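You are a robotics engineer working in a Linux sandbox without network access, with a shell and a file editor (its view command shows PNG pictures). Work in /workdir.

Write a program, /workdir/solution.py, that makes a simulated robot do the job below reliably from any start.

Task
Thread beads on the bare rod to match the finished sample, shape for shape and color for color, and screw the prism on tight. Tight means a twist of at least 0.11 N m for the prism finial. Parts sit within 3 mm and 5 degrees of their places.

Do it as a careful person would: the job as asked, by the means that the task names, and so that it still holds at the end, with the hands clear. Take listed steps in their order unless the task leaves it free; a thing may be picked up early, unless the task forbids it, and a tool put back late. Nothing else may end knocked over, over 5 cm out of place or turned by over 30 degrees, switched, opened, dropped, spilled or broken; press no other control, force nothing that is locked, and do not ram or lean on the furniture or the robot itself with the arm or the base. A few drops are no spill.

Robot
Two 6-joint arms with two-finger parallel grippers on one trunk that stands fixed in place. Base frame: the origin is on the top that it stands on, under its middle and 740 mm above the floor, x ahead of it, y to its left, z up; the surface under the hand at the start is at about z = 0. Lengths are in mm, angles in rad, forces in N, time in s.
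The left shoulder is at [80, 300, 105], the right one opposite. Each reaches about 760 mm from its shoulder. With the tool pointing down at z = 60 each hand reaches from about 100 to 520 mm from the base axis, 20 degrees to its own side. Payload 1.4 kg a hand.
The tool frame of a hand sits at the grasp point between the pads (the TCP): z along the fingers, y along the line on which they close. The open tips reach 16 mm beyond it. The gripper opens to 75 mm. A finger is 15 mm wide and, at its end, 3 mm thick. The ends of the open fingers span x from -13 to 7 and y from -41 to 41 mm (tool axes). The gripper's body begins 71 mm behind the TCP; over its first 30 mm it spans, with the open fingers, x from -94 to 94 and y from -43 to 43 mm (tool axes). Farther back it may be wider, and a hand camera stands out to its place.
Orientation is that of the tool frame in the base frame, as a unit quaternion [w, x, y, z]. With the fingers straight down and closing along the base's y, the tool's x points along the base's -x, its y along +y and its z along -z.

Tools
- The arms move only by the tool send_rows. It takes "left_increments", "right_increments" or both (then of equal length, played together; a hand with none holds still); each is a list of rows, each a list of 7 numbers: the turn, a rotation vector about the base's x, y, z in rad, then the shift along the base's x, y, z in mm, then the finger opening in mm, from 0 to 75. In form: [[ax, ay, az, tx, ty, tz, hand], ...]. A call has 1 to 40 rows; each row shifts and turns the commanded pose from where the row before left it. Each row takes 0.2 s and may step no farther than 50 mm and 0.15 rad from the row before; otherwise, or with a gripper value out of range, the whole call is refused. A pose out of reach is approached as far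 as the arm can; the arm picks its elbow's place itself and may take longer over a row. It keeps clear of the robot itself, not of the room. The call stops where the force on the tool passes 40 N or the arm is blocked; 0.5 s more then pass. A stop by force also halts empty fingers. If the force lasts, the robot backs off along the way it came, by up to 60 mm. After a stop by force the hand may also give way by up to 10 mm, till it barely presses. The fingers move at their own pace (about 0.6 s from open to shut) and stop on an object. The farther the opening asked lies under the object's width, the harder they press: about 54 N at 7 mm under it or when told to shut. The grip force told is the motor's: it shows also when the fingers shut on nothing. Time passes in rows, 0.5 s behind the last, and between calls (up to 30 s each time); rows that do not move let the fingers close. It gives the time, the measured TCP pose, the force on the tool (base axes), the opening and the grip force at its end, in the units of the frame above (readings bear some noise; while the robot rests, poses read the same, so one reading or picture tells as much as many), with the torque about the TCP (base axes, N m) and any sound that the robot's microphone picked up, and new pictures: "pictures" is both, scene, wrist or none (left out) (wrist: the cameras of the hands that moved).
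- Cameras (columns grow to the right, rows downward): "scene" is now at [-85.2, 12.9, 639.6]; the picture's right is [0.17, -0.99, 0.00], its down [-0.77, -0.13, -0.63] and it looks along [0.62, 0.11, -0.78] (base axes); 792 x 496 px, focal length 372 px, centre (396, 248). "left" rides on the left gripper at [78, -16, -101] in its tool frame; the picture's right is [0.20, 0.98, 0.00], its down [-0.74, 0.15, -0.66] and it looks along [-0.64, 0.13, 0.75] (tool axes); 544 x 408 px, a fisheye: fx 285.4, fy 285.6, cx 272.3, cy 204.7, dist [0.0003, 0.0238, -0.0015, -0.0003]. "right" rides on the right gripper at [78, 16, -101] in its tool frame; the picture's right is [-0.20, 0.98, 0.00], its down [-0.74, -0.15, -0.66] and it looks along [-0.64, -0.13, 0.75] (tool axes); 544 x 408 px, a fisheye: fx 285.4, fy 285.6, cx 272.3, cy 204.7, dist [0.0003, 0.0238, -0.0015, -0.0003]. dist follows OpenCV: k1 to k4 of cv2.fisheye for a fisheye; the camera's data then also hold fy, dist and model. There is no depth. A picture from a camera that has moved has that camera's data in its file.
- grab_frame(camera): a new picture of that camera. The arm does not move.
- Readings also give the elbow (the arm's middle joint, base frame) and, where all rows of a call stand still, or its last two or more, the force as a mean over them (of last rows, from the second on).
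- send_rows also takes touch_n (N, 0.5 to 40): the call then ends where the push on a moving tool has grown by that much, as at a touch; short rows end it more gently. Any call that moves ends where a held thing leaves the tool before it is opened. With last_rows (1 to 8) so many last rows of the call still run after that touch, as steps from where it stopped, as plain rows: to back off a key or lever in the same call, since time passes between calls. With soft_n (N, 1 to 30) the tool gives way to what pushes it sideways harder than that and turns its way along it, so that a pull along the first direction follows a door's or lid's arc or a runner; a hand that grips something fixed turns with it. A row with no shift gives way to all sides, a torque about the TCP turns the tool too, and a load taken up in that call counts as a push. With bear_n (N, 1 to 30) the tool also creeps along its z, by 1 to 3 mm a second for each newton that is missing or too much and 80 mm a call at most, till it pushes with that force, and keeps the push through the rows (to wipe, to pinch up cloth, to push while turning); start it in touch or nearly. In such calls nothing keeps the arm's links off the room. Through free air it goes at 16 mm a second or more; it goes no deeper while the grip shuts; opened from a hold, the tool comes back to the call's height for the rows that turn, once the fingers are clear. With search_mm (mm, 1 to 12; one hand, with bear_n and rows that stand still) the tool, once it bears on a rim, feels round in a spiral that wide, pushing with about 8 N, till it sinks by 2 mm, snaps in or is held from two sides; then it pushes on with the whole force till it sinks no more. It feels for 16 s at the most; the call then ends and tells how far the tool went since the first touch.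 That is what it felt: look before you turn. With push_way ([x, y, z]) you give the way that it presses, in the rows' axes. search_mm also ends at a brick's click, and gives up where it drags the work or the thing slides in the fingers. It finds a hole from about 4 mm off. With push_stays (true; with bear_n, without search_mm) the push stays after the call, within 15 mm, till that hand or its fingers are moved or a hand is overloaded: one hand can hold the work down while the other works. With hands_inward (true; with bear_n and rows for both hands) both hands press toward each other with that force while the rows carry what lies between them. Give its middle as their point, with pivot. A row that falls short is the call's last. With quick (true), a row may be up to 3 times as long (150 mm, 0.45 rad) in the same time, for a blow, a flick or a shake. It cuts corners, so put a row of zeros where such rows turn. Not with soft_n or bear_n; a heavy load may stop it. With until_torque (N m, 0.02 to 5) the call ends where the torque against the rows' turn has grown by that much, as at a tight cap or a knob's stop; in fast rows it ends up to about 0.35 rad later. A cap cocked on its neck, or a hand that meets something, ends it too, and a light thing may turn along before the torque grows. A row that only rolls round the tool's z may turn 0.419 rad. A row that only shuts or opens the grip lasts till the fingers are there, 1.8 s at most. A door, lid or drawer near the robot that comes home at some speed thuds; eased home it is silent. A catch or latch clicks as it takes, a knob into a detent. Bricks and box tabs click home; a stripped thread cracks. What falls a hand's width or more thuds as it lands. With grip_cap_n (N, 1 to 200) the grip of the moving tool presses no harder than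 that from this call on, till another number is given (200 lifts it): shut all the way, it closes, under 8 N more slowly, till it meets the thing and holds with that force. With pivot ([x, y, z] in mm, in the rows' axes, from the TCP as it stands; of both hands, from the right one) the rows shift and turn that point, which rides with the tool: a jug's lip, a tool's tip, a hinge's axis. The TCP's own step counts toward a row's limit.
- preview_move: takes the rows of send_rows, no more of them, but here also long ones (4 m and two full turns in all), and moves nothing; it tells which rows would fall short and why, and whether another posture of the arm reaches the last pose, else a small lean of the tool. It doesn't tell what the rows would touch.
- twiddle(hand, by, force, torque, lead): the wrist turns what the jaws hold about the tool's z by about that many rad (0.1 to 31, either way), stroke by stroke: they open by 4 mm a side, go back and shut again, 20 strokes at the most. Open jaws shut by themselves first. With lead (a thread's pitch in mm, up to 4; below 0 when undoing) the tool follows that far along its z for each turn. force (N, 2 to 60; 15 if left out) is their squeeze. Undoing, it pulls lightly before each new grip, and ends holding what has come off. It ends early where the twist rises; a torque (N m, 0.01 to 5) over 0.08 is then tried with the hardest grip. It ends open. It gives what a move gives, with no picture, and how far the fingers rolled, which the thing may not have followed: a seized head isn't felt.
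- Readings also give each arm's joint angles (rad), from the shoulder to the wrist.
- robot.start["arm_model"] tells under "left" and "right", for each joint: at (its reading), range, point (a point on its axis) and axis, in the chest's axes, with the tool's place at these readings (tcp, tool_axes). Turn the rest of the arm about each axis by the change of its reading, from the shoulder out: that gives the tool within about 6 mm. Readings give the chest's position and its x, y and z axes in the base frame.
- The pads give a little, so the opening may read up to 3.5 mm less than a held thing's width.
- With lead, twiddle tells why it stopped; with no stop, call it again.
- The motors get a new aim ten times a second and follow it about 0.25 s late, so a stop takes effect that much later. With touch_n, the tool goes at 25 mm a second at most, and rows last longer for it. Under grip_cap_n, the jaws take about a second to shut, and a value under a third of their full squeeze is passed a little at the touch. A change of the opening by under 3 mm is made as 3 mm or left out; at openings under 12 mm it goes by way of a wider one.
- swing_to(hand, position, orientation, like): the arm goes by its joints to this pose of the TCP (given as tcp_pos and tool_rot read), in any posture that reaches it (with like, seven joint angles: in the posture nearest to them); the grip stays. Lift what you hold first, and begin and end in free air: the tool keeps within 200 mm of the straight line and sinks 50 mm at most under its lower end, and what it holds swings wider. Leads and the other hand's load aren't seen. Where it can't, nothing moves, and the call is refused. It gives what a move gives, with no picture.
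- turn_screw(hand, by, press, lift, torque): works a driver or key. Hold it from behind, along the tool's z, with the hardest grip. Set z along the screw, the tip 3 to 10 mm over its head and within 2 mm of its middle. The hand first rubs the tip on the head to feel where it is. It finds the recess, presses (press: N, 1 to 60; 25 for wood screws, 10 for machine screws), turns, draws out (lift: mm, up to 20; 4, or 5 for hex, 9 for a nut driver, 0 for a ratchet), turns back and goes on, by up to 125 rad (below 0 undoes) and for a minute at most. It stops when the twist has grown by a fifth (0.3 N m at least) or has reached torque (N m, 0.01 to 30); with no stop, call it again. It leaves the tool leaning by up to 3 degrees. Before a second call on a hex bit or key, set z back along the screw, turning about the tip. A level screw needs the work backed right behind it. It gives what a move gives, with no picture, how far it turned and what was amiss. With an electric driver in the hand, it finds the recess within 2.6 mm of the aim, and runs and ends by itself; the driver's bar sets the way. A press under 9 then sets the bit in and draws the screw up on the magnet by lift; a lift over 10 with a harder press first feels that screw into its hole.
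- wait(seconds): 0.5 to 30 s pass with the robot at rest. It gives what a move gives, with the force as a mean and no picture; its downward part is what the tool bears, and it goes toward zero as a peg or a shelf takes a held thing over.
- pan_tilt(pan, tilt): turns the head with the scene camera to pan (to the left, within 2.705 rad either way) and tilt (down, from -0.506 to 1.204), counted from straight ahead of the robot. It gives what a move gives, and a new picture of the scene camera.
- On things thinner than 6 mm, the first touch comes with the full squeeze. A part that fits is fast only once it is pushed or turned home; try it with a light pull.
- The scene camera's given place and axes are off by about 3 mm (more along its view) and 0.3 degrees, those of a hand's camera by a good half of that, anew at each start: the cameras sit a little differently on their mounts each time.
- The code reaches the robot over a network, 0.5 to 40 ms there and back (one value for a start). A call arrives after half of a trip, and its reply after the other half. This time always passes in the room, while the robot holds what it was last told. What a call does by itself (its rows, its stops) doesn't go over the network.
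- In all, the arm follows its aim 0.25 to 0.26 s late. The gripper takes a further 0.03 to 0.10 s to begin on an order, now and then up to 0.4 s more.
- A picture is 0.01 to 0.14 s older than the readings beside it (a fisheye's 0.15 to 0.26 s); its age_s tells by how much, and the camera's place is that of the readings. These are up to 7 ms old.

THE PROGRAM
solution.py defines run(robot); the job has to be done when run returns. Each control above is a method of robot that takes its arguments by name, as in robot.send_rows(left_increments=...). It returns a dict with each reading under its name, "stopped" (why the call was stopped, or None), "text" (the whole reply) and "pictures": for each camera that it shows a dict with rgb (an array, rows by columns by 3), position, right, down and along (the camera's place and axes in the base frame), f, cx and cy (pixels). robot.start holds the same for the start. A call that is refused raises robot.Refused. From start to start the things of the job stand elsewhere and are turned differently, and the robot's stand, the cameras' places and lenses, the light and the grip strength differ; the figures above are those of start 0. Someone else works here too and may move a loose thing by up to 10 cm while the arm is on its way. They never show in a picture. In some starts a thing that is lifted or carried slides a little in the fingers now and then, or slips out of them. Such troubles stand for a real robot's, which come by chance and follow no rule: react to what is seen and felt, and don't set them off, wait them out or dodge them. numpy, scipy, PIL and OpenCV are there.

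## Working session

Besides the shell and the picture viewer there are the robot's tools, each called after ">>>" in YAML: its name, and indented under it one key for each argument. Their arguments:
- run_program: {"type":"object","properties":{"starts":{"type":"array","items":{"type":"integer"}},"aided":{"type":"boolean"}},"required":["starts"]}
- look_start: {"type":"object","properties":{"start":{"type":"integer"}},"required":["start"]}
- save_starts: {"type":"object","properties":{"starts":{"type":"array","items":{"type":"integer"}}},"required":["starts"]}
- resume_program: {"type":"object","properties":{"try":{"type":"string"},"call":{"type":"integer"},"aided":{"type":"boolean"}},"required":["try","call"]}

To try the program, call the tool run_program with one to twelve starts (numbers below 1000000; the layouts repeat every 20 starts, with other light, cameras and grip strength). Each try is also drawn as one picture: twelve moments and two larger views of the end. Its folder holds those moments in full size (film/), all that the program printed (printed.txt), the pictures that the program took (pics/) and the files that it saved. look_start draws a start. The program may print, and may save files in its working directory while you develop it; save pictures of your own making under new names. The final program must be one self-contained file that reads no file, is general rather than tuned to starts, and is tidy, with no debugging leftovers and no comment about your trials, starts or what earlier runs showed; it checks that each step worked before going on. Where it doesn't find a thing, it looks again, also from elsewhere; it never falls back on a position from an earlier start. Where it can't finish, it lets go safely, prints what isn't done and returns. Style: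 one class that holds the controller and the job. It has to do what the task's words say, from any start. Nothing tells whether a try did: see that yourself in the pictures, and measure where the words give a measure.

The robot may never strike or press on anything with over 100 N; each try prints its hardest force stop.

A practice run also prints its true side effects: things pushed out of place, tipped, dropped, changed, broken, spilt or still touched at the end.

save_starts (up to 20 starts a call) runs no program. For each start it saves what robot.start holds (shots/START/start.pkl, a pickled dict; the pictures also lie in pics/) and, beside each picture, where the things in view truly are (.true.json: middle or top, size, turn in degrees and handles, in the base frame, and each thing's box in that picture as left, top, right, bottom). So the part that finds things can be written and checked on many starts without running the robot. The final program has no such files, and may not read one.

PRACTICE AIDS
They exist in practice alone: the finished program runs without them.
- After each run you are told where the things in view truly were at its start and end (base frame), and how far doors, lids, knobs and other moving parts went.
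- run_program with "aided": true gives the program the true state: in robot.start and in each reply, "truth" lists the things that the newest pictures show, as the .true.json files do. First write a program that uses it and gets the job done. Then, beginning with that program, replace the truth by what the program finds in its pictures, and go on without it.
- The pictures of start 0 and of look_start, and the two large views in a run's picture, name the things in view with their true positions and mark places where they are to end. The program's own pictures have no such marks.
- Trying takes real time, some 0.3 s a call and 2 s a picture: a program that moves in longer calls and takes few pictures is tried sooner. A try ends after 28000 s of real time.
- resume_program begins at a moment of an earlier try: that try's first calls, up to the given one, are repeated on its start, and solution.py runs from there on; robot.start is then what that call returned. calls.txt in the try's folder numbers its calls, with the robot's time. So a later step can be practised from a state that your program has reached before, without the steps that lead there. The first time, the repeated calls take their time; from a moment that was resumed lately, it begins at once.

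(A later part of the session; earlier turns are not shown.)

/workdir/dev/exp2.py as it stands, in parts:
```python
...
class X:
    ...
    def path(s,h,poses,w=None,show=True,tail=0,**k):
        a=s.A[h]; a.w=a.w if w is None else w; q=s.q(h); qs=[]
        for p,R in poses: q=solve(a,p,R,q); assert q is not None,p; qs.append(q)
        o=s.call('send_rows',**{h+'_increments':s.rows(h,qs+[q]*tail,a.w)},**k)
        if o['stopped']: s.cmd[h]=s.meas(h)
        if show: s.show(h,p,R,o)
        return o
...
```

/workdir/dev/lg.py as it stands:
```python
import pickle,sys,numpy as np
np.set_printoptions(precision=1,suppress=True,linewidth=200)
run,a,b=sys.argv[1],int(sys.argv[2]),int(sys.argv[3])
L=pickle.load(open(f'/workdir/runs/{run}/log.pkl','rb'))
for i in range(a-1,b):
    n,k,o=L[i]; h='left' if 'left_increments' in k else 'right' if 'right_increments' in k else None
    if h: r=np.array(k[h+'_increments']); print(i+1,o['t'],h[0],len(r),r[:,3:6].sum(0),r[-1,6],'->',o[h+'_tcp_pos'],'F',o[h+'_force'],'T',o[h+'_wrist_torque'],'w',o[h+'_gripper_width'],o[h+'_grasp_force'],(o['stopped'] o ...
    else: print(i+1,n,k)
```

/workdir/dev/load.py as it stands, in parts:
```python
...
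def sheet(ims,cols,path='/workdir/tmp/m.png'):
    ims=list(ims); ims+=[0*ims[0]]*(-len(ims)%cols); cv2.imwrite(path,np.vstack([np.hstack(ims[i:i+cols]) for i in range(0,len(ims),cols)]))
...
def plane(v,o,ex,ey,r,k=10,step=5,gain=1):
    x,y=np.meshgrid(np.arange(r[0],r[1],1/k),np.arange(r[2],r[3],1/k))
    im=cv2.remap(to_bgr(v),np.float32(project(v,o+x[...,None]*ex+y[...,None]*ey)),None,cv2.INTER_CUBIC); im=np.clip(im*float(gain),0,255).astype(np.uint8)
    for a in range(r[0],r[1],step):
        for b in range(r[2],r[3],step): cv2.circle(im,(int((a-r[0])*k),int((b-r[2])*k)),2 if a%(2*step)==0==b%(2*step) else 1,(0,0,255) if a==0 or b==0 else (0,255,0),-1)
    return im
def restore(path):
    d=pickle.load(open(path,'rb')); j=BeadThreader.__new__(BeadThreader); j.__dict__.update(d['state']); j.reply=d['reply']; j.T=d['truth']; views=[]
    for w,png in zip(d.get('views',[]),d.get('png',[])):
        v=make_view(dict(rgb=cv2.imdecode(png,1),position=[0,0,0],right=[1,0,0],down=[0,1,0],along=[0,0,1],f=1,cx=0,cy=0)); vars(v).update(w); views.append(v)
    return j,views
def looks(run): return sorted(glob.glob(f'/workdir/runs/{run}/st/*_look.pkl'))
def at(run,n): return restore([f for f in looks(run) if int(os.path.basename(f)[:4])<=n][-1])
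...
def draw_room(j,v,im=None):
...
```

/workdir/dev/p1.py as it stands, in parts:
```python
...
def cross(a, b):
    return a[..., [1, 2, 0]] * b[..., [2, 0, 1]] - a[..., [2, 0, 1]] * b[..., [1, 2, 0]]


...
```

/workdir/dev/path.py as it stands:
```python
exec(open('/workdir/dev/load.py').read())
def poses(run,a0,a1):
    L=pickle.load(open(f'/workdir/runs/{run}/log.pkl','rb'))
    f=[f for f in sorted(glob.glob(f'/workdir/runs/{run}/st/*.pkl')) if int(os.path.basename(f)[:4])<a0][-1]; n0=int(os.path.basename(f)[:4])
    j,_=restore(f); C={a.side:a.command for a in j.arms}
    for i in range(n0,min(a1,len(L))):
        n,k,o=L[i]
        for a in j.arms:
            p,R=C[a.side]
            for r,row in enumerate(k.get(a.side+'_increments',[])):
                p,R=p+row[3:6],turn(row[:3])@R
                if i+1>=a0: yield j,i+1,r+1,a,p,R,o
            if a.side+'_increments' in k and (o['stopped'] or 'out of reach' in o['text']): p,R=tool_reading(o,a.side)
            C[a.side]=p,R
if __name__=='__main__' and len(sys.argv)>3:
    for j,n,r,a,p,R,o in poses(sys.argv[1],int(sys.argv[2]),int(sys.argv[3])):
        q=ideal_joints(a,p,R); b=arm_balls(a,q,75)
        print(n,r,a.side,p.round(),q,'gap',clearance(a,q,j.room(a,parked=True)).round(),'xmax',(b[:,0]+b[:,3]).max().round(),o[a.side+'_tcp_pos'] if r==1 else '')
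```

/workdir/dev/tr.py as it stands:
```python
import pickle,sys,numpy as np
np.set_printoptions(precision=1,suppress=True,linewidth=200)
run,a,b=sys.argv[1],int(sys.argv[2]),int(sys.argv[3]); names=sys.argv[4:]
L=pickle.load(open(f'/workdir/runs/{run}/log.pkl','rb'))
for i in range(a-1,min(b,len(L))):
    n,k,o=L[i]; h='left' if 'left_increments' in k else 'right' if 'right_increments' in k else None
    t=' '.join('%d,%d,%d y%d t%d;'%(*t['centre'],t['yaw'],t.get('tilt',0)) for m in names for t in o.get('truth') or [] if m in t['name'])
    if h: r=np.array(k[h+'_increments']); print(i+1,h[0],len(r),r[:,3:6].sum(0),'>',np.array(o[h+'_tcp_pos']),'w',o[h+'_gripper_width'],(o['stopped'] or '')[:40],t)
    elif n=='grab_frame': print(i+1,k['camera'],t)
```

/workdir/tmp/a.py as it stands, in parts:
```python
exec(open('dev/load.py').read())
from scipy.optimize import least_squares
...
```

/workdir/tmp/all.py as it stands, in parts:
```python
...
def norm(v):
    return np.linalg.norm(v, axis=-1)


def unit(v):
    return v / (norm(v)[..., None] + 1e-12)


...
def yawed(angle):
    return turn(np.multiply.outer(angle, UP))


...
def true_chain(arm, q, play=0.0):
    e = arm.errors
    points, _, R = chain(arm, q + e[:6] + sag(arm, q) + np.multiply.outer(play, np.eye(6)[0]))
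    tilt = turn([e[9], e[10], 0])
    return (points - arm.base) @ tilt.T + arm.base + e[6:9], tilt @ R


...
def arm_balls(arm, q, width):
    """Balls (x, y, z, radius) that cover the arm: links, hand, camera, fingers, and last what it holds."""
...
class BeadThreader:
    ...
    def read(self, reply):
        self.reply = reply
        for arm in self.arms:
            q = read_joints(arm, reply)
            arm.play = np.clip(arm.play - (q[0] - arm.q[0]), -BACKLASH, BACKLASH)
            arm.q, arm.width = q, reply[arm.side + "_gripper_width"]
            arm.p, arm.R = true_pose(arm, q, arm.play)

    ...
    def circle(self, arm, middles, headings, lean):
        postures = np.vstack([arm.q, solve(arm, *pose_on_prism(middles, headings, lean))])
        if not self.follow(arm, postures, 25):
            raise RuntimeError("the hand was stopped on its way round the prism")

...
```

View /workdir/tmp/m.png

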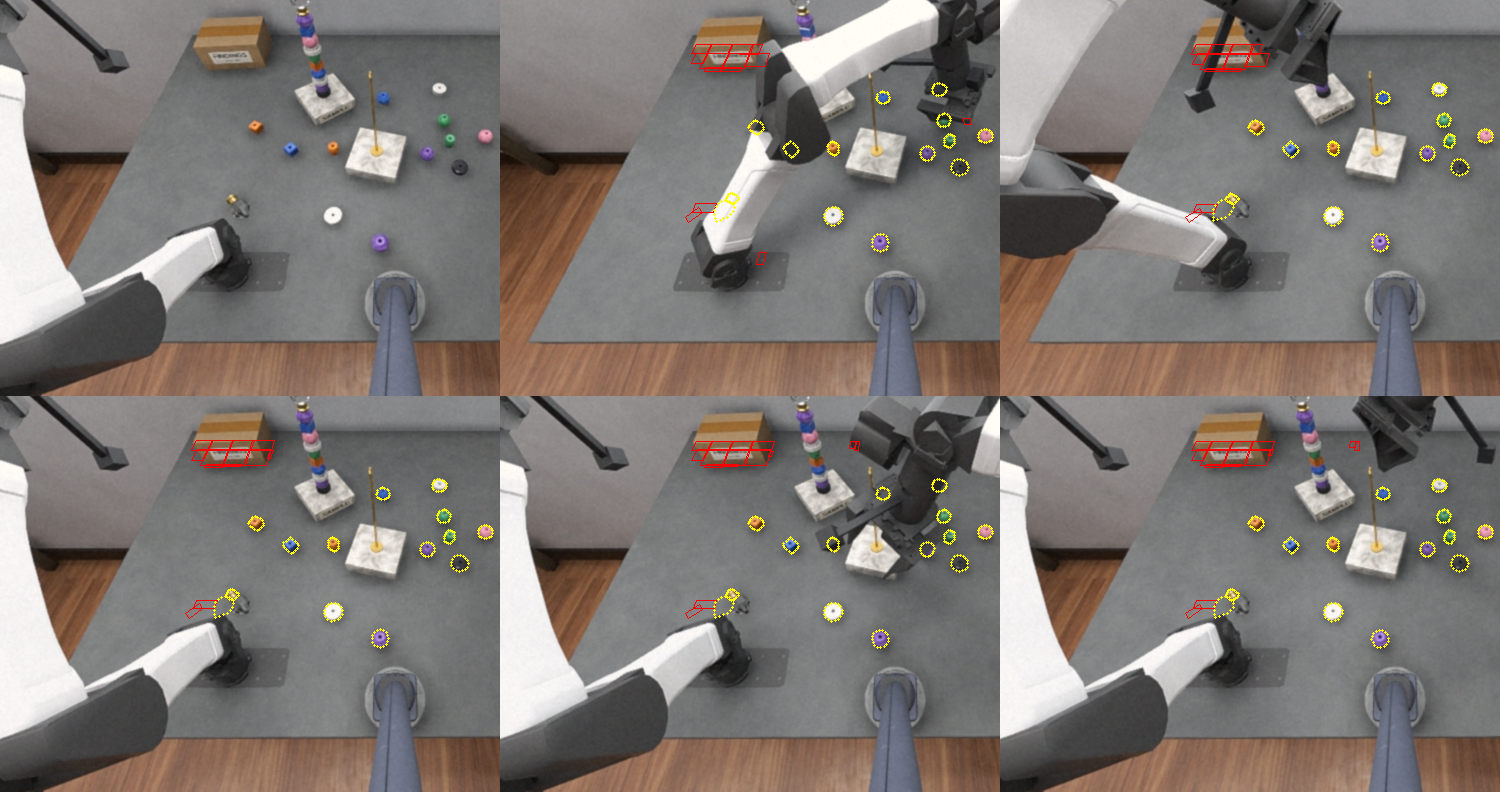

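```bash
cd /workdir && cat dev/moves.py; python3 dev/moves.py 030_start48 | grep -E "foot|sample|prism" | head -20; grep -nE "!!|MOUNTED" runs/030_start48/out.txt; python3 dev/lg.py 030_start39 695 732
```

```text
import pickle,sys,numpy as np
for run in sys.argv[1:]:
    L=pickle.load(open(f'/workdir/runs/{run}/log.pkl','rb')); T={}; out=[]
    for i,(n,k,o) in enumerate(L):
        for t in o.get('truth') or []:
            if t['name'] in('round jade bead','barrel amber bead','finished sample','supply carton','bangle bar','square post','marble foot'):
                c=np.array(t['centre'])
                if t['name'] in T and np.linalg.norm(c-T[t['name']][1])>(8 if 'foot' in t['name'] else 3): out.append(f"{t['name'][:10]} {T[t['name']][0]}-{i+1} {T[t['name']][1][:2]}>{c[:2]}"); T[t['name']]=(i+1,c)
                T[t['name']]=(i+1,T.get(t['name'],(0,c))[1])
    print(run,'; '.join(out[:6]))
49:[135] MOUNTED 1
58:  [150] !! send: the round violet bead left the fingers
72:  [174] !! take: the fingers did not get hold of the round violet bead
121:[330] MOUNTED 2
129:  [351] !! send: the flat white bead left the fingers
147:[396] MOUNTED 3
165:[438] MOUNTED 4
183:[480] MOUNTED 5
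201:[530] MOUNTED 6
218:[572] MOUNTED 7
247:[669] MOUNTED 8
264:[713] MOUNTED 9
281:[762] MOUNTED 10
289:  [783] !! send: the prism left the fingers
316:[884] MOUNTED 11
695 wait {'seconds': 0.5}
696 grab_frame {'camera': 'scene'}
697 1016.7 l 18 [ -61.3 -373.8 -336.4] 60.0 -> [266.3, 24.5, 112.5] F [0.8, 0.5, 0.5] T [0.01, -0.02, 0.03] w 60.0 0.0 
698 1019.4 l 11 [ 14.8 -23.5 -56.4] 60.0 -> [279.7, -0.0, 56.6] F [0.1, 1.4, -0.1] T [0.01, -0.03, 0.01] w 60.0 0.1 
699 1020.2 l 1 [1.4 1.3 2. ] 60.0 -> [279.7, 1.5, 55.3] F [-0.6, 0.5, 0.8] T [0.0, 0.0, -0.01] w 60.0 0.0 
700 1020.9 l 1 [1.4 0.1 3. ] 60.0 -> [280.8, 1.6, 56.3] F [-0.5, -0.2, -0.8] T [0.01, 0.04, 0.01] w 60.0 0.1 
701 1021.7 l 1 [0.5 0.1 2.2] 60.0 -> [281.8, 2.1, 58.2] F [-0.3, -0.2, -0.4] T [-0.05, -0.01, 0.01] w 60.0 0.0 
702 1025.4 l 16 [ -69.5   95.  -106.6] 60.0 -> [276.5, 10.2, 41.1] F [0.3, -0.2, 17.5] T [-0.21, -0.08, 0.0] w 60.0 0.1 
703 1028.4 l 12 [ 64.7 -86.6  88.4] 60.0 -> [282.3, 6.7, 51.8] F [0.3, 1.0, 1.0] T [0.03, -0.04, -0.01] w 60.0 0.1 
704 1031.2 l 11 [-12.3  13.2  63.4] 60.0 -> [265.9, 23.7, 103.3] F [-0.1, -0.6, -0.4] T [0.0, -0.03, -0.03] w 60.0 0.0 
705 1035.1 l 17 [ 59.7 373.2 333.2] 60.0 -> [327.1, 395.5, 437.7] F [0.3, -0.7, -0.8] T [0.01, -0.01, 0.06] w 60.0 0.1 
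706 wait {'seconds': 0.5}
707 grab_frame {'camera': 'scene'}
708 1044.0 l 17 [ -51.7 -370.8 -336.6] 60.0 -> [274.1, 27.0, 105.0] F [-0.1, 0.9, 0.5] T [-0.04, -0.02, -0.02] w 60.0 0.1 
709 1047.0 l 12 [ 13.7 -24.7 -44.8] 60.0 -> [288.0, 1.2, 60.2] F [-0.8, 0.3, 0.9] T [0.0, -0.01, 0.03] w 60.0 0.1 
710 1050.7 l 16 [ -73.6   91.2 -108.5] 60.0 -> [282.7, 7.3, 40.2] F [0.1, -0.5, 18.0] T [-0.16, -0.04, 0.03] w 60.0 0.0 
711 1053.7 l 12 [ 67.5 -85.1  89.9] 60.0 -> [286.0, 1.0, 51.3] F [0.9, -0.7, 1.7] T [0.0, 0.07, 0.02] w 60.0 0.0 
712 1056.6 l 12 [-7.7 18.6 63.4] 60.0 -> [271.6, 26.1, 100.7] F [-0.8, -0.4, -0.1] T [-0.03, 0.0, 0.0] w 60.0 0.1 
713 1060.8 l 18 [ 51.8 370.7 335.8] 60.0 -> [327.0, 394.7, 436.1] F [0.9, -0.8, -0.7] T [-0.05, -0.01, 0.0] w 60.0 0.0 
714 wait {'seconds': 0.5}
715 grab_frame {'camera': 'scene'}
716 1069.7 l 17 [ -53.2 -375.  -335.1] 60.0 -> [273.9, 21.7, 105.5] F [0.4, 0.3, -0.1] T [0.02, -0.04, 0.02] w 60.0 0.0 
717 1072.4 l 11 [ 14.4 -23.5 -45.2] 60.0 -> [286.6, -0.8, 61.8] F [0.5, -0.5, 0.4] T [0.03, -0.01, -0.02] w 60.0 0.1 
718 1073.2 l 1 [ 1.1 -1.1 -2.3] 60.0 -> [287.3, -1.2, 57.2] F [-0.2, 1.0, 0.2] T [-0.02, 0.02, 0.01] w 60.0 0.1 
719 1074.1 l 1 [ 0.5 -0.7  1.4] 60.0 -> [286.9, -2.6, 56.6] F [-0.6, 0.7, 0.0] T [0.04, 0.03, 0.01] w 60.0 0.0 
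720 1077.9 l 16 [ -71.9   92.5 -106.9] 60.0 -> [283.6, 2.3, 40.3] F [-0.2, -0.8, 17.8] T [-0.09, -0.12, 0.03] w 60.0 0.1 
721 1080.8 l 12 [ 67.5 -88.1  88.2] 60.0 -> [288.2, -4.5, 51.4] F [-0.7, 0.3, 1.5] T [-0.04, -0.01, -0.03] w 60.0 0.1 
722 1084.0 l 13 [-10.1  19.1  63.8] 60.0 -> [273.7, 20.3, 100.1] F [-0.9, 0.1, -0.5] T [-0.01, 0.02, 0.0] w 60.0 0.1 
723 1088.0 l 17 [ 51.4 376.4 335.9] 60.0 -> [328.6, 396.5, 437.0] F [1.5, -0.5, -0.8] T [-0.03, -0.03, 0.0] w 60.0 0.0 
724 wait {'seconds': 0.5}
725 grab_frame {'camera': 'scene'}
726 1097.0 l 17 [ -65.8 -369.1 -335.2] 60.0 -> [260.5, 27.3, 106.2] F [0.3, 1.1, 0.0] T [0.01, 0.0, -0.03] w 60.0 0.0 
727 1099.9 l 12 [ 17.  -21.7 -45.2] 60.0 -> [275.3, 4.9, 60.7] F [0.3, 0.8, 0.5] T [0.04, -0.02, -0.02] w 60.0 0.0 
728 1100.7 l 1 [ 2.5  0.9 -1.3] 60.0 -> [277.5, 5.6, 58.5] F [-0.7, -0.2, 0.4] T [0.03, 0.01, 0.0] w 60.0 0.0 
729 1101.4 l 1 [0.7 0.3 0.4] 60.0 -> [278.9, 6.7, 58.6] F [0.2, 0.0, 0.1] T [0.0, -0.02, 0.04] w 60.0 0.0 
730 1105.2 l 16 [ -69.5   94.7 -105.9] 60.0 -> [275.3, 11.7, 40.7] F [0.3, -0.9, 18.1] T [-0.17, -0.06, 0.02] w 60.0 0.1 
731 1108.8 r 15 [ -60.8  341.3 -116.9] 70.0 -> [264.3, -55.2, 327.7] F [-0.1, 0.3, 1.4] T [0.01, 0.02, -0.01] w 70.0 0.0 
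732 1111.2 r 9 [ 38.6  31.3 -22.8] 70.0 -> [301.9, -26.0, 300.5] F [-0.5, -0.6, -1.2] T [0.01, -0.04, 0.02] w 70.0 0.1 
```

```bash
cd /workdir && python3 dev/moves.py $(ls runs | grep ^030); python3 - <<'E'
import pickle
for run in ('030_start48',):
  L=pickle.load(open(f'/workdir/runs/{run}/log.pkl','rb')); last=None
  for i,(n,k,o) in enumerate(L):
    for t in o.get('truth') or []:
        if t['name']=='marble foot' and (t['centre'],t['yaw'])!=last: last=(t['centre'],t['yaw']); print(i+1,last,t['tilt'])
E
python3 dev/lg.py 030_start48 1 8
```

```text
030_start30 
030_start32 
030_start36 
030_start39 
030_start42 finished s 317-318 [526. 208.]>[527. 205.]; finished s 319-320 [527. 205.]>[526. 208.]
030_start46 
030_start48 marble foo 162-163 [373.  61.]>[350.  43.]; marble foo 168-169 [350.  43.]>[343.  38.]; marble foo 169-170 [343.  38.]>[323.  38.]; marble foo 173-174 [323.  38.]>[334.  46.]; marble foo 174-175 [334.  46.]>[325.  50.]
030_start51 
1 ([373.0, 61.0, 132.0], 127.0) 0
163 ([350.0, 43.0, 140.0], 127.0) 12
169 ([343.0, 38.0, 140.0], 130.0) 15
170 ([323.0, 38.0, 136.0], 171.0) 6
171 ([321.0, 40.0, 136.0], 171.0) 5
172 ([320.0, 41.0, 136.0], 171.0) 5
173 ([323.0, 41.0, 135.0], 171.0) 4
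174 ([334.0, 46.0, 136.0], 171.0) 4
175 ([325.0, 50.0, 132.0], 171.0) 0
234 ([325.0, 49.0, 132.0], 171.0) 0
240 ([325.0, 50.0, 132.0], 171.0) 0
263 ([325.0, 49.0, 132.0], 171.0) 0
270 ([325.0, 50.0, 132.0], 171.0) 0
271 ([325.0, 49.0, 132.0], 171.0) 0
272 ([325.0, 50.0, 132.0], 171.0) 0
276 ([325.0, 49.0, 132.0], 171.0) 0
1 3.5 l 15 [ 37.3   3.6 243.2] 75.0 -> [433.2, 299.2, 365.6] F [0.7, 0.7, -0.5] T [0.0, -0.01, 0.01] w 75.0 0.1 
2 7.1 r 15 [ 35.4  -3.1 241.7] 75.0 -> [435.7, -300.4, 365.6] F [-0.6, -0.6, -0.4] T [0.03, 0.02, -0.01] w 75.0 0.0 
3 9.2 l 8 [-108.1   97.2   71.7] 75.0 -> [326.7, 396.0, 439.8] F [0.2, 0.3, 0.6] T [0.0, 0.01, 0.0] w 75.0 0.2 
4 11.3 r 8 [-108.9  -97.    71.7] 75.0 -> [325.8, -398.3, 439.0] F [0.2, 0.2, 0.3] T [-0.02, -0.02, 0.01] w 75.0 0.1 
5 pan_tilt {'pan': 0, 'tilt': 0.98}
6 wait {'seconds': 0.5}
7 grab_frame {'camera': 'scene'}
8 19.4 l 15 [-187.7 -234.2 -250.9] 75.0 -> [137.5, 161.6, 189.5] F [-0.2, -0.3, -0.4] T [-0.03, -0.03, -0.01] w 75.0 0.1 
```

```bash
cd /workdir && sed -n 49,122p runs/030_start48/out.txt | cut -c1-160; python3 dev/tr.py 030_start48 148 200 "round ame"; cat > tmp/c.py <<'E'
exec(open('dev/load.py').read())
ims=[]
for f in looks('030_start48'):
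    n=int(os.path.basename(f)[:4])
    if 150<n<180:
        j,V=restore(f); v=V[0]; im=cv2.resize(draw_room(j,v),(660,450)); cv2.putText(im,str(n)+v.camera.side,(5,20),0,.7,(0,255,255),2); ims.append(im)
sheet(ims,3)
E
python3 tmp/c.py
```

```text
[135] MOUNTED 1
[139] t=245 survey scene eye [-88.   1. 633.] n=14 res [0.8 0.3 0.3] med 0.24 loose 12 former 2
[142] t=252 survey left eye [239. 258. 101.] n=8 res [1.5 0.9 0.6] med 0.39 loose 12 former 2
[142] APPROACH the round violet bead [243.1 105.6  14. ] tilt 0 left lean 42 merit 12.6 
[144]   settle [1.5 0.9 0.3]
[146]   settle [-1.   0.3 -0.6]
[147]   settle [-0.2 -0.2  0.7]
[149] TAKEN width 31.2 31.0 [-1.2  0.   5.9]
  [150] TEXT ['stopped in row 4 (left hand): the held thing left the tool; the commanded pose is now the measured one']
  [150] !! send: the round violet bead left the fingers
[153] t=271 survey scene eye [-88.   1. 633.] n=14 res [0.6 0.3 0.3] med 0.24 loose 12 former 3
[156] t=280 survey right eye [ 75. 100.  96.] n=7 res [0.9 0.8 0.4] med 0.24 loose 12 former 3
[159] t=286 survey right eye [288.  52. 107.] n=5 res [1.4 1.1 0.8] med 0.76 loose 12 former 3
  [163] TEXT ['the left forearm leant on something, up to 6 N']
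[165] t=299 survey left eye [174. 154. 206.] n=8 res [0.7 0.7 0.7] med 0.61 loose 12 former 3
[168] APPROACH the round violet bead [194.5 155.2  15.4] tilt 75 left lean -15 merit 12.3 
  [169] TEXT ['the left forearm leant on something, up to 5 N']
  [170] TEXT ['the left forearm leant on something, up to 7 N']
  [171] TEXT ['the left forearm leant on something, up to 9 N']
  [172] TEXT ['the left forearm leant on something, up to 6 N']
[172]   settle [-0.2 -0.4 -1. ]
  [173] TEXT ['the left forearm leant on something, up to 12 N']
  [174] TEXT ['the left forearm leant on something, up to 7 N']
  [174] !! take: the fingers did not get hold of the round violet bead
  [175] TEXT ['the left forearm leant on something, up to 4 N']
[178] t=315 survey scene eye [-88.   1. 633.] n=14 res [0.4 0.3 0.3] med 0.24 loose 12 former 4
[184] t=322 survey left eye [134. 172. 197.] n=8 res [1.8 0.9 0.8] med 0.63 loose 12 former 4
[187] APPROACH the round violet bead [194.1 155.4  15.4] tilt 75 left lean -7 merit 8.4 
[189]   settle [-0.5  1.   0.7]
[190]   settle [-0.5  0.5  0.1]
[191]   settle [ 0.1 -0.2  1.4]
[193] TAKEN width 29.1 31.0 [-0.4  0.   7.5]
[194]   settle [ 0.6 -1.3  0.9]
[196]   rod [326.4  52.1 262.9] [ 0.5  1.4 -0.6] [array([ 0. , -0.1,  0. ])] m [0.63]
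[197]   settle [-0.7  1.1  2.2]
[201]   rod [326.8  51.  256.4] [ 0.9  0.3 -7.1] [array([-0. ,  0.2,  3.5]), array([0.1, 0.1, 0.1])] m [0.84, 0.85]
[201]   load [-3.  -0.3  5.5] [0.3 0.5 0. ] end [324.6  53.9 278. ] m 0.49
[208]   settle [0.2 0.  5.4]
[212] ENTER None [-0.2  0.1  7.3] h -83
[215]   load [-3.1 -0.   5.8] [-1.7  0.6  0. ] end [327.2  50.7 263.9] m 0.43
[216]   settle [ 0.3 -0.4 -1.9]
[219]   rod [326.1  50.5 256. ] [-0.8 -0.5 -0.4] [array([-0. ,  0.1,  3.3]), array([ 0.1,  0.1, -0.2])] m [0.86, 0.77]
[219]   load [-3.  -0.2  6.1] [ 0.8 -0.4  0. ] end [326.9  50.4 264.5] m 0.47
[226]   settle [0.4 1.  5.3]
[230] ENTER None [0.2 0.7 7.6] h -83
[233]   load [-3.1  0.1  6.3] [-1.6  0.6  0. ] end [326.9  50.9 263.8] m 0.41
[234]   settle [ 1.3  0.1 -1.5]
[237]   rod [326.6  50.1 253.2] [ 0.5 -0.4 -2.8] [array([ 0.1, -0.3,  0.3]), array([ 0.1,  0.1, -2. ])] m [0.83, 0.77]
[237]   load [-0.6 -0.   6.8] [ 0.9 -0.2  0. ] end [327.2  49.8 261.9] m 0.56
[244]   settle [-0.4 -0.4  5.6]
[248] ENTER None [-1.1 -0.3  7.2] h -83
[251]   load [-0.6  0.2  6.6] [-1.5  0.9  0. ] end [325.9  49.9 260.5] m 0.5
[252]   settle [-0.5  0.1 -2.5]
[255]   rod [325.5  50.2 252.8] [-1.1  0.1 -0.4] [array([ 0.2, -0.5,  1. ]), array([ 0.3,  0.1, -1. ])] m [0.84, 0.79]
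[255]   load [-1.2  0.3  6.8] [ 1.4 -0.2  0. ] end [325.9  50.2 261.3] m 0.53
[262]   settle [0.  0.2 5.7]
[266] ENTER None [0.2 0.1 7.6] h -83
[269]   load [-1.4  0.3  7.3] [-1.7  0.8  0. ] end [326.1  49.8 260.8] m 0.45
[272]   settle [ 0.4 -0.7 -3.1]
[275]   rod [325.3  49.7 253.3] [-0.2 -0.5  0.5] [array([ 0.1, -0.4,  0.7]), array([ 0.2,  0.1, -0.4])] m [0.81, 0.83]
[275]   load [-1.   0.2  6.8] [ 3.1 -0.8  0. ] end [324.9  50.1 258.9] m 0.51
[281]   settle [ 0.1 -0.3  0.8]
[297] ENTER None [-0.1 -0.  -2.7] h -83
[300]   load [-0.7  0.1  6.3] [-5.9  2.4  0. ] end [326.4  49.6 250.6] m 0.47
[303]   settle [-1.   0.   0.9]
[306]   rod [326.6  50.1 255.1] [1.3 0.4 1.8] [array([ 0.1, -0.4,  1.9]), array([0.2, 0.1, 0.7])] m [0.83, 0.79]
[306]   load [-2.5  0.2  7.3] [ 1.6 -0.1  0. ] end [324.1  49.  266.3] m 0.65
[313]   settle [ 1.2  0.4 -1.1]
[321] ENTER None [ 0.2  0.5 -9.4] h -83
[324]   load [-2.4  0.2  7.2] [ 0.6 -0.2  0. ] end [326.7  50.7 245.5] m 0.53
  [326] TEXT ['heard: thud']
[330]   SHOWS True 0.84
[330] MOUNTED 2
[334] t=474 survey scene eye [-88.   1. 633.] n=13 res [0.4 0.3 0.3] med 0.23 loose 11 former 5
148 l 1 [0. 0. 0.] > [240.2 107.6  18.1] w 31.2  241,105,14 y-98 t0;
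149 l 9 [ 3.  21.9 55.6] > [241.3 131.4  70.2] w 31.2  241,127,66 y-98 t1;
150 l 13 [109.  -50.4 237.5] > [279.5 109.1 139. ] w 0.0 stopped in row 4 (left hand): the held t 188,157,15 y-113 t79;
151 l 18 [ 46.3 287.9 301. ] > [328.  395.7 437.1] w 0.0  193,154,15 y-122 t101;
153 scene 193,154,15 y-122 t101;
154 r 22 [-118.4  517.1 -359.1] > [210.4 118.4  80.2] w 75.0  193,154,15 y-122 t101;
156 right 193,154,15 y-122 t101;
157 r 19 [21.8 22.3  6.8] > [229.4 141.1  86.4] w 75.0  193,154,15 y-122 t101;
159 right 193,154,15 y-122 t101;Traceback (most recent call last):
  File "/workdir/dev/tr.py", line 8, in <module>
    if h: r=np.array(k[h+'_increments']); print(i+1,h[0],len(r),r[:,3:6].sum(0),'>',np.array(o[h+'_tcp_pos']),'w',o[h+'_gripper_width'],(o['stopped'] or '')[:40],t)
                                                                                             ~^^^^^^^^^^^^^^
KeyError: 'left_tcp_pos'
```

View /workdir/tmp/m.png

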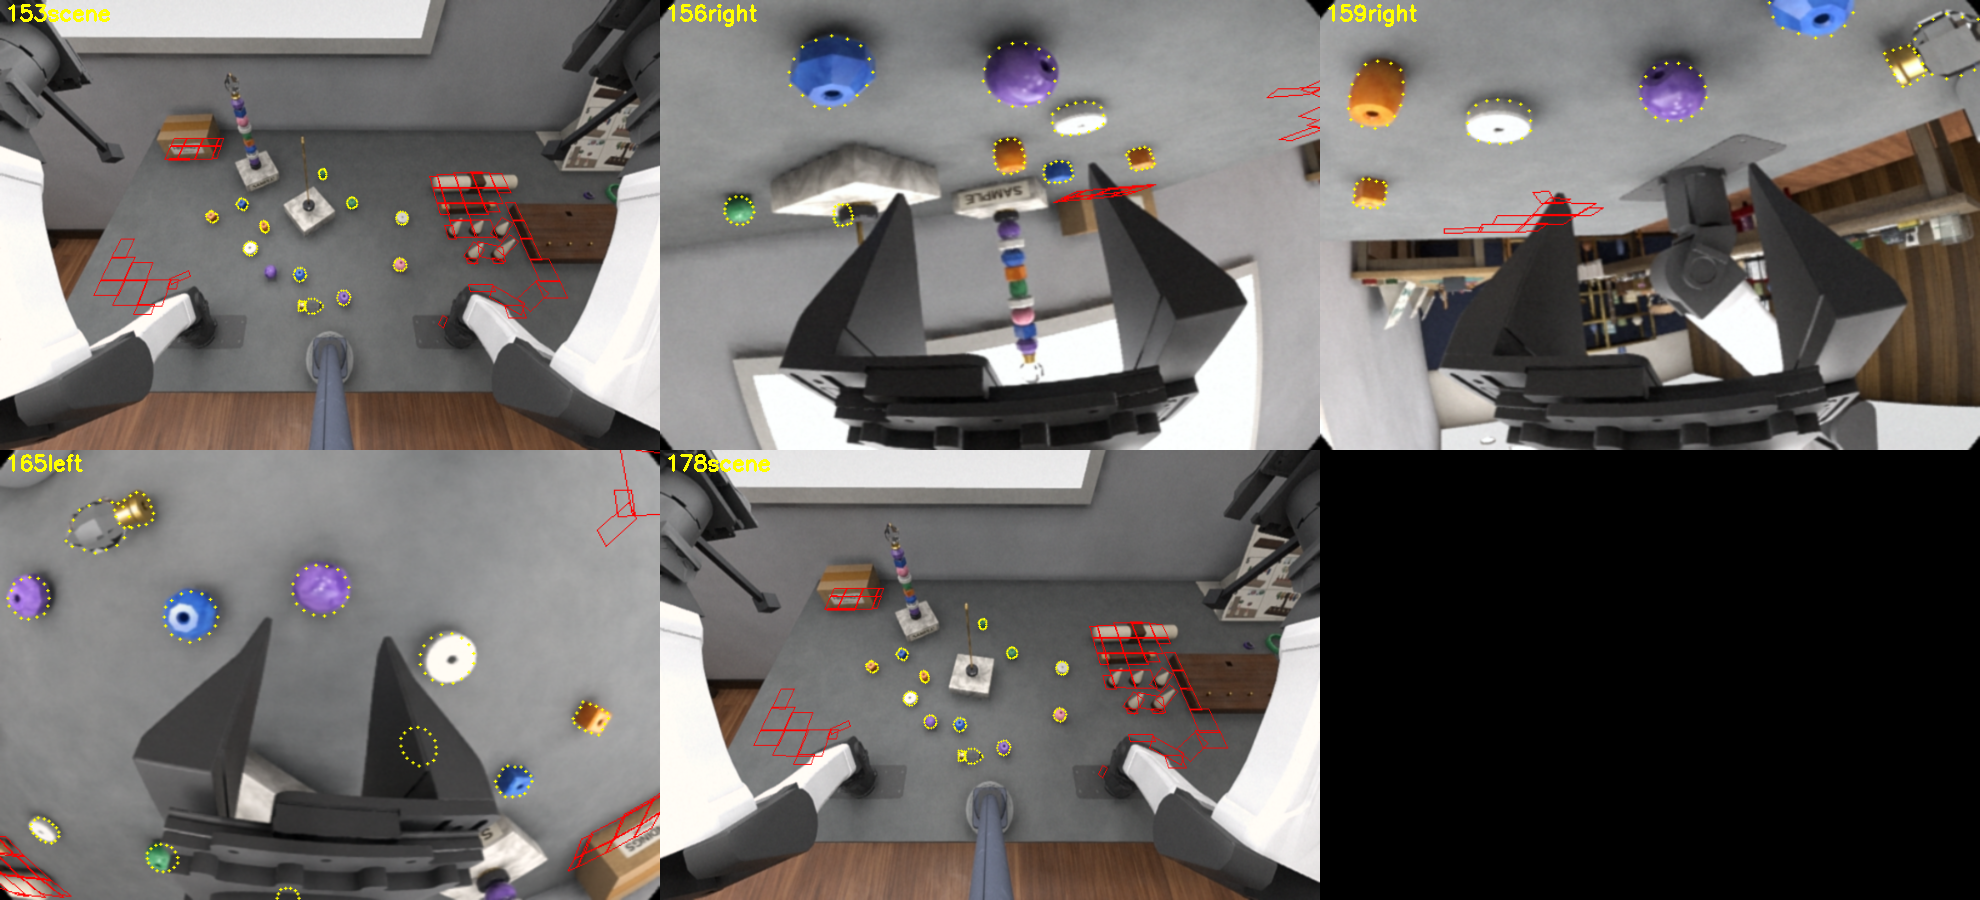

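```bash
cd /workdir && sed -i "s/n,k,o=L\[i\]; h=/n,k,o=L[i]; k={} if n=='preview_move' else k; h=/" dev/tr.py dev/lg.py && sed -i "s/        n,k,o=L\[i\]$/        n,k,o=L[i]; k={} if n=='preview_move' else k/" dev/path.py && python3 dev/path.py 030_start48 163 170; python3 - <<'E'
exec(open('dev/load.py').read())
L=pickle.load(open(f'/workdir/runs/030_start48/log.pkl','rb'))
for i in range(159,176): n,k,o=L[i]; print(i+1,n,o.get('t'),o.get('left_joint angles'),o.get('left_tcp_pos'),o.get('left_force'),o.get('left_wrist_torque'))
j,V=at('030_start48',165); a=j.arms[0]; print(true_chain(a,a.q)[0]); print(arm_balls(a,a.q,50)[:19])
E
```

```text
163 1 left [333. 393. 431.] [ 0.33 -0.6   1.65  0.62  0.   -0.  ] gap 113.0 xmax 358.0 [212.0, 147.5, 84.2]
163 2 left [343. 385. 415.] [ 0.3  -0.57  1.65  0.64  0.   -0.01] gap 113.0 xmax 367.0 
163 3 left [356. 373. 392.] [ 0.25 -0.53  1.66  0.68  0.01 -0.02] gap 112.0 xmax 378.0 
163 4 left [370. 355. 362.] [ 0.19 -0.48  1.67  0.73  0.01 -0.03] gap 110.0 xmax 389.0 
163 5 left [379. 334. 331.] [ 0.12 -0.42  1.68  0.78  0.02 -0.04] gap 109.0 xmax 395.0 
163 6 left [384. 312. 301.] [ 0.06 -0.37  1.69  0.83  0.02 -0.06] gap 108.0 xmax 397.0 
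163 7 left [384. 290. 272.] [-0.01 -0.31  1.7   0.88  0.03 -0.07] gap 107.0 xmax 401.0 
163 8 left [381. 268. 244.] [-0.07 -0.26  1.71  0.93  0.03 -0.08] gap 107.0 xmax 408.0 
163 9 left [372. 246. 217.] [-0.14 -0.2   1.72  0.98  0.04 -0.1 ] gap 106.0 xmax 410.0 
163 10 left [361. 226. 192.] [-0.2  -0.15  1.73  1.03  0.04 -0.11] gap 102.0 xmax 410.0 
163 11 left [345. 208. 169.] [-0.27 -0.09  1.74  1.08  0.05 -0.13] gap 97.0 xmax 409.0 
163 12 left [327. 191. 149.] [-0.34 -0.03  1.75  1.14  0.05 -0.14] gap 77.0 xmax 405.0 
163 13 left [307. 177. 131.] [-0.4   0.02  1.77  1.19  0.06 -0.15] gap 59.0 xmax 397.0 
163 14 left [285. 166. 115.] [-0.47  0.08  1.78  1.24  0.06 -0.17] gap 46.0 xmax 393.0 
163 15 left [262. 158. 102.] [-0.53  0.14  1.79  1.29  0.07 -0.18] gap 32.0 xmax 388.0 
163 16 left [239. 152.  92.] [-0.6   0.2   1.8   1.34  0.07 -0.2 ] gap 21.0 xmax 380.0 
163 17 left [221. 149.  86.] [-0.65  0.24  1.8   1.38  0.08 -0.21] gap 17.0 xmax 373.0 
163 18 left [210. 148.  82.] [-0.68  0.27  1.81  1.41  0.08 -0.22] gap 17.0 xmax 369.0 
163 19 left [204. 148.  81.] [-0.7   0.28  1.81  1.42  0.08 -0.22] gap 14.0 xmax 367.0 
169 1 left [202. 148.  81.] [-0.71  0.26  1.83  1.41  0.08 -0.23] gap 20.0 xmax 362.0 [196.9, 150.1, 78.9]
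169 2 left [198. 149.  81.] [-0.72  0.23  1.86  1.39  0.07 -0.24] gap 29.0 xmax 353.0 
169 3 left [194. 150.  80.] [-0.73  0.19  1.89  1.36  0.07 -0.25] gap 35.0 xmax 345.0 
169 4 left [192. 150.  80.] [-0.74  0.18  1.91  1.35  0.07 -0.25] gap 35.0 xmax 342.0 
170 1 left [189. 151.  75.] [-0.74  0.2   1.92  1.35  0.07 -0.25] gap 30.0 xmax 343.0 [201.0, 145.8, 54.0]
170 2 left [189. 151.  72.] [-0.74  0.2   1.93  1.34  0.07 -0.25] gap 27.0 xmax 343.0 
170 3 left [189. 151.  67.] [-0.74  0.2   1.94  1.32  0.07 -0.25] gap 22.0 xmax 342.0 
170 4 left [189. 152.  61.] [-0.74  0.2   1.97  1.28  0.07 -0.25] gap 16.0 xmax 340.0 
170 5 left [189. 152.  56.] [-0.74  0.2   1.98  1.26  0.07 -0.26] gap 12.0 xmax 339.0 
170 6 left [189. 152.  53.] [-0.74  0.2   2.    1.25  0.07 -0.26] gap 9.0 xmax 339.0 
170 7 left [189. 152.  52.] [-0.74  0.2   2.    1.24  0.07 -0.26] gap 7.0 xmax 338.0 
160 preview_move None None None None None
161 preview_move None None None None None
162 send_rows 293.8 [-0.34, -0.613, 0.0, 1.648, 0.606, 1.573, -0.005] [328.1, 395.6, 437.2] [-0.1, -1.3, -0.4] [0.03, 0.0, 0.0]
163 send_rows 298.1 [0.684, 0.26, 0.0, 1.805, 1.405, 1.494, 0.216] [212.0, 147.5, 84.2] [0.0, 0.4, 0.7] [0.01, -0.01, -0.02]
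164 wait 299.1 [0.684, 0.26, 0.0, 1.805, 1.405, 1.494, 0.216] [212.1, 147.6, 84.3] [0.2, 0.5, -0.2] [-0.01, -0.02, -0.01]
165 grab_frame None None None None None
166 preview_move None None None None None
167 preview_move None None None None None
168 preview_move None None None None None
169 send_rows 301.4 [0.721, 0.183, 0.0, 1.902, 1.346, 1.501, 0.248] [196.9, 150.1, 78.9] [0.8, 0.2, 0.1] [-0.04, -0.01, 0.01]
170 send_rows 303.3 [0.721, 0.187, 0.0, 1.981, 1.211, 1.501, 0.257] [201.0, 145.8, 54.0] [0.8, 0.1, 0.6] [-0.02, -0.03, -0.02]
171 send_rows 304.0 [0.719, 0.176, 0.0, 1.998, 1.208, 1.503, 0.253] [198.4, 149.2, 53.1] [0.2, -0.1, 0.5] [-0.02, -0.03, 0.02]
172 send_rows 304.7 [0.719, 0.169, 0.0, 2.007, 1.21, 1.503, 0.253] [196.7, 150.9, 53.5] [1.2, 0.4, 0.5] [-0.01, -0.05, 0.0]
173 send_rows 306.4 [0.737, 0.182, 0.0, 2.098, 1.143, 1.504, 0.255] [182.2, 159.2, 32.8] [-0.1, 0.8, 1.0] [0.0, -0.02, 0.01]
174 send_rows 308.1 [0.735, 0.164, 0.0, 1.951, 1.379, 1.508, 0.246] [180.2, 163.0, 80.2] [-0.9, 0.9, -0.4] [0.01, 0.01, -0.01]
175 send_rows 312.5 [-0.325, -0.639, 0.0, 1.714, 0.52, 1.58, -0.005] [332.9, 393.8, 436.5] [0.2, -0.5, -1.4] [-0.01, -0.01, 0.04]
176 send_rows 313.8 [-0.365, -0.628, 0.0, 1.653, 0.592, 1.559, -0.007] [323.2, 398.7, 442.8] [-0.4, -0.9, -1.7] [-0.01, -0.04, 0.0]
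[[ 64.36 301.56  -1.2 ]
 [ 78.1  288.71 104.02]
 [129.09 243.3  359.04]
 [320.    90.63 296.79]
 [301.7  106.56 226.88]
 [301.7  106.56 226.88]
 [214.13 148.81  84.98]]
[[ 68.48 297.71  30.37  48.  ]
 [ 78.1  288.71 104.02  55.  ]
 [ 90.85 277.36 167.77  45.  ]
 [103.6  266.01 231.53  45.  ]
 [116.35 254.65 295.28  50.  ]
 [129.09 243.3  359.04  68.  ]
 [176.82 205.13 343.48  62.  ]
 [224.55 166.97 327.92  52.  ]
 [272.27 128.8  312.35  45.  ]
 [320.    90.63 296.79  48.  ]
 [301.7  106.56 226.88  66.  ]
 [265.99 148.26 159.48  30.  ]
 [246.51 108.81 159.76  30.  ]
 [306.49 128.15 143.38  30.  ]
 [287.01  88.69 143.66  30.  ]
 [289.17 112.47 187.97  36.  ]
 [243.61 135.1  206.09  18.  ]
 [200.03 137.25 213.02  18.  ]
 [167.23 153.48 217.56  20.  ]]
```

```bash
cd /workdir && cat > tmp/c.py <<'E'
exec(open('dev/load.py').read())
C=[]
for run in ('030_start48','030_start51','030_start39','030_start36'):
  for f in looks(run):
    d=pickle.load(open(f,'rb'))
    for i,w in enumerate(d['views']):
        for k,a in enumerate(d['state']['arms']):
            if w['camera'].side==a.side or norm(a.q-a.parked)<.2 or int(os.path.basename(f)[:4])<90: continue
            P,_=true_chain(a,a.q); way=unit(P[4]-w['p']); loc=way@w['R']; ax=yawed(a.q[0])[:,1]
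            if loc[2]>.7 and abs(loc[1])<.42: C.append((abs(way@ax)-norm(P[4]-w['p'])/2000,f,i,k))
C.sort(reverse=True); ims=[]; seen=set()
for m,f,i,k in C:
    key=(f[:26],int(os.path.basename(f)[:4])//40)
    if key in seen: continue
    seen.add(key)
    j,V=restore(f); v=V[i]; a=j.arms[k]; P,_=true_chain(a,a.q); ax=yawed(a.q[0])[:,1]; d=unit(P[4]-P[3]); o=np.cross(d,ax)
    print(m,f); r=(-150,150,-150,150); im=plane(v,P[4],o,d,r,2,25,1.6)
    for b in arm_balls(a,a.q,a.width):
        c=b[:3]-P[4]; cv2.circle(im,(int((c@o+150)*2),int((c@d+150)*2)),int(b[3]*2),(0,255,255))
    ims.append(im)
    if len(ims)==6: break
sheet(ims,3)
E
python3 tmp/c.py
```

```text
0.6926018541398151 /workdir/runs/030_start39/st/0125_look.pkl
0.6896219054250703 /workdir/runs/030_start39/st/0411_look.pkl
0.6839158799395479 /workdir/runs/030_start39/st/0269_look.pkl
0.6710873698574548 /workdir/runs/030_start48/st/0129_look.pkl
0.6692160148612372 /workdir/runs/030_start36/st/0574_look.pkl
0.6659532454449887 /workdir/runs/030_start36/st/0137_look.pkl
```

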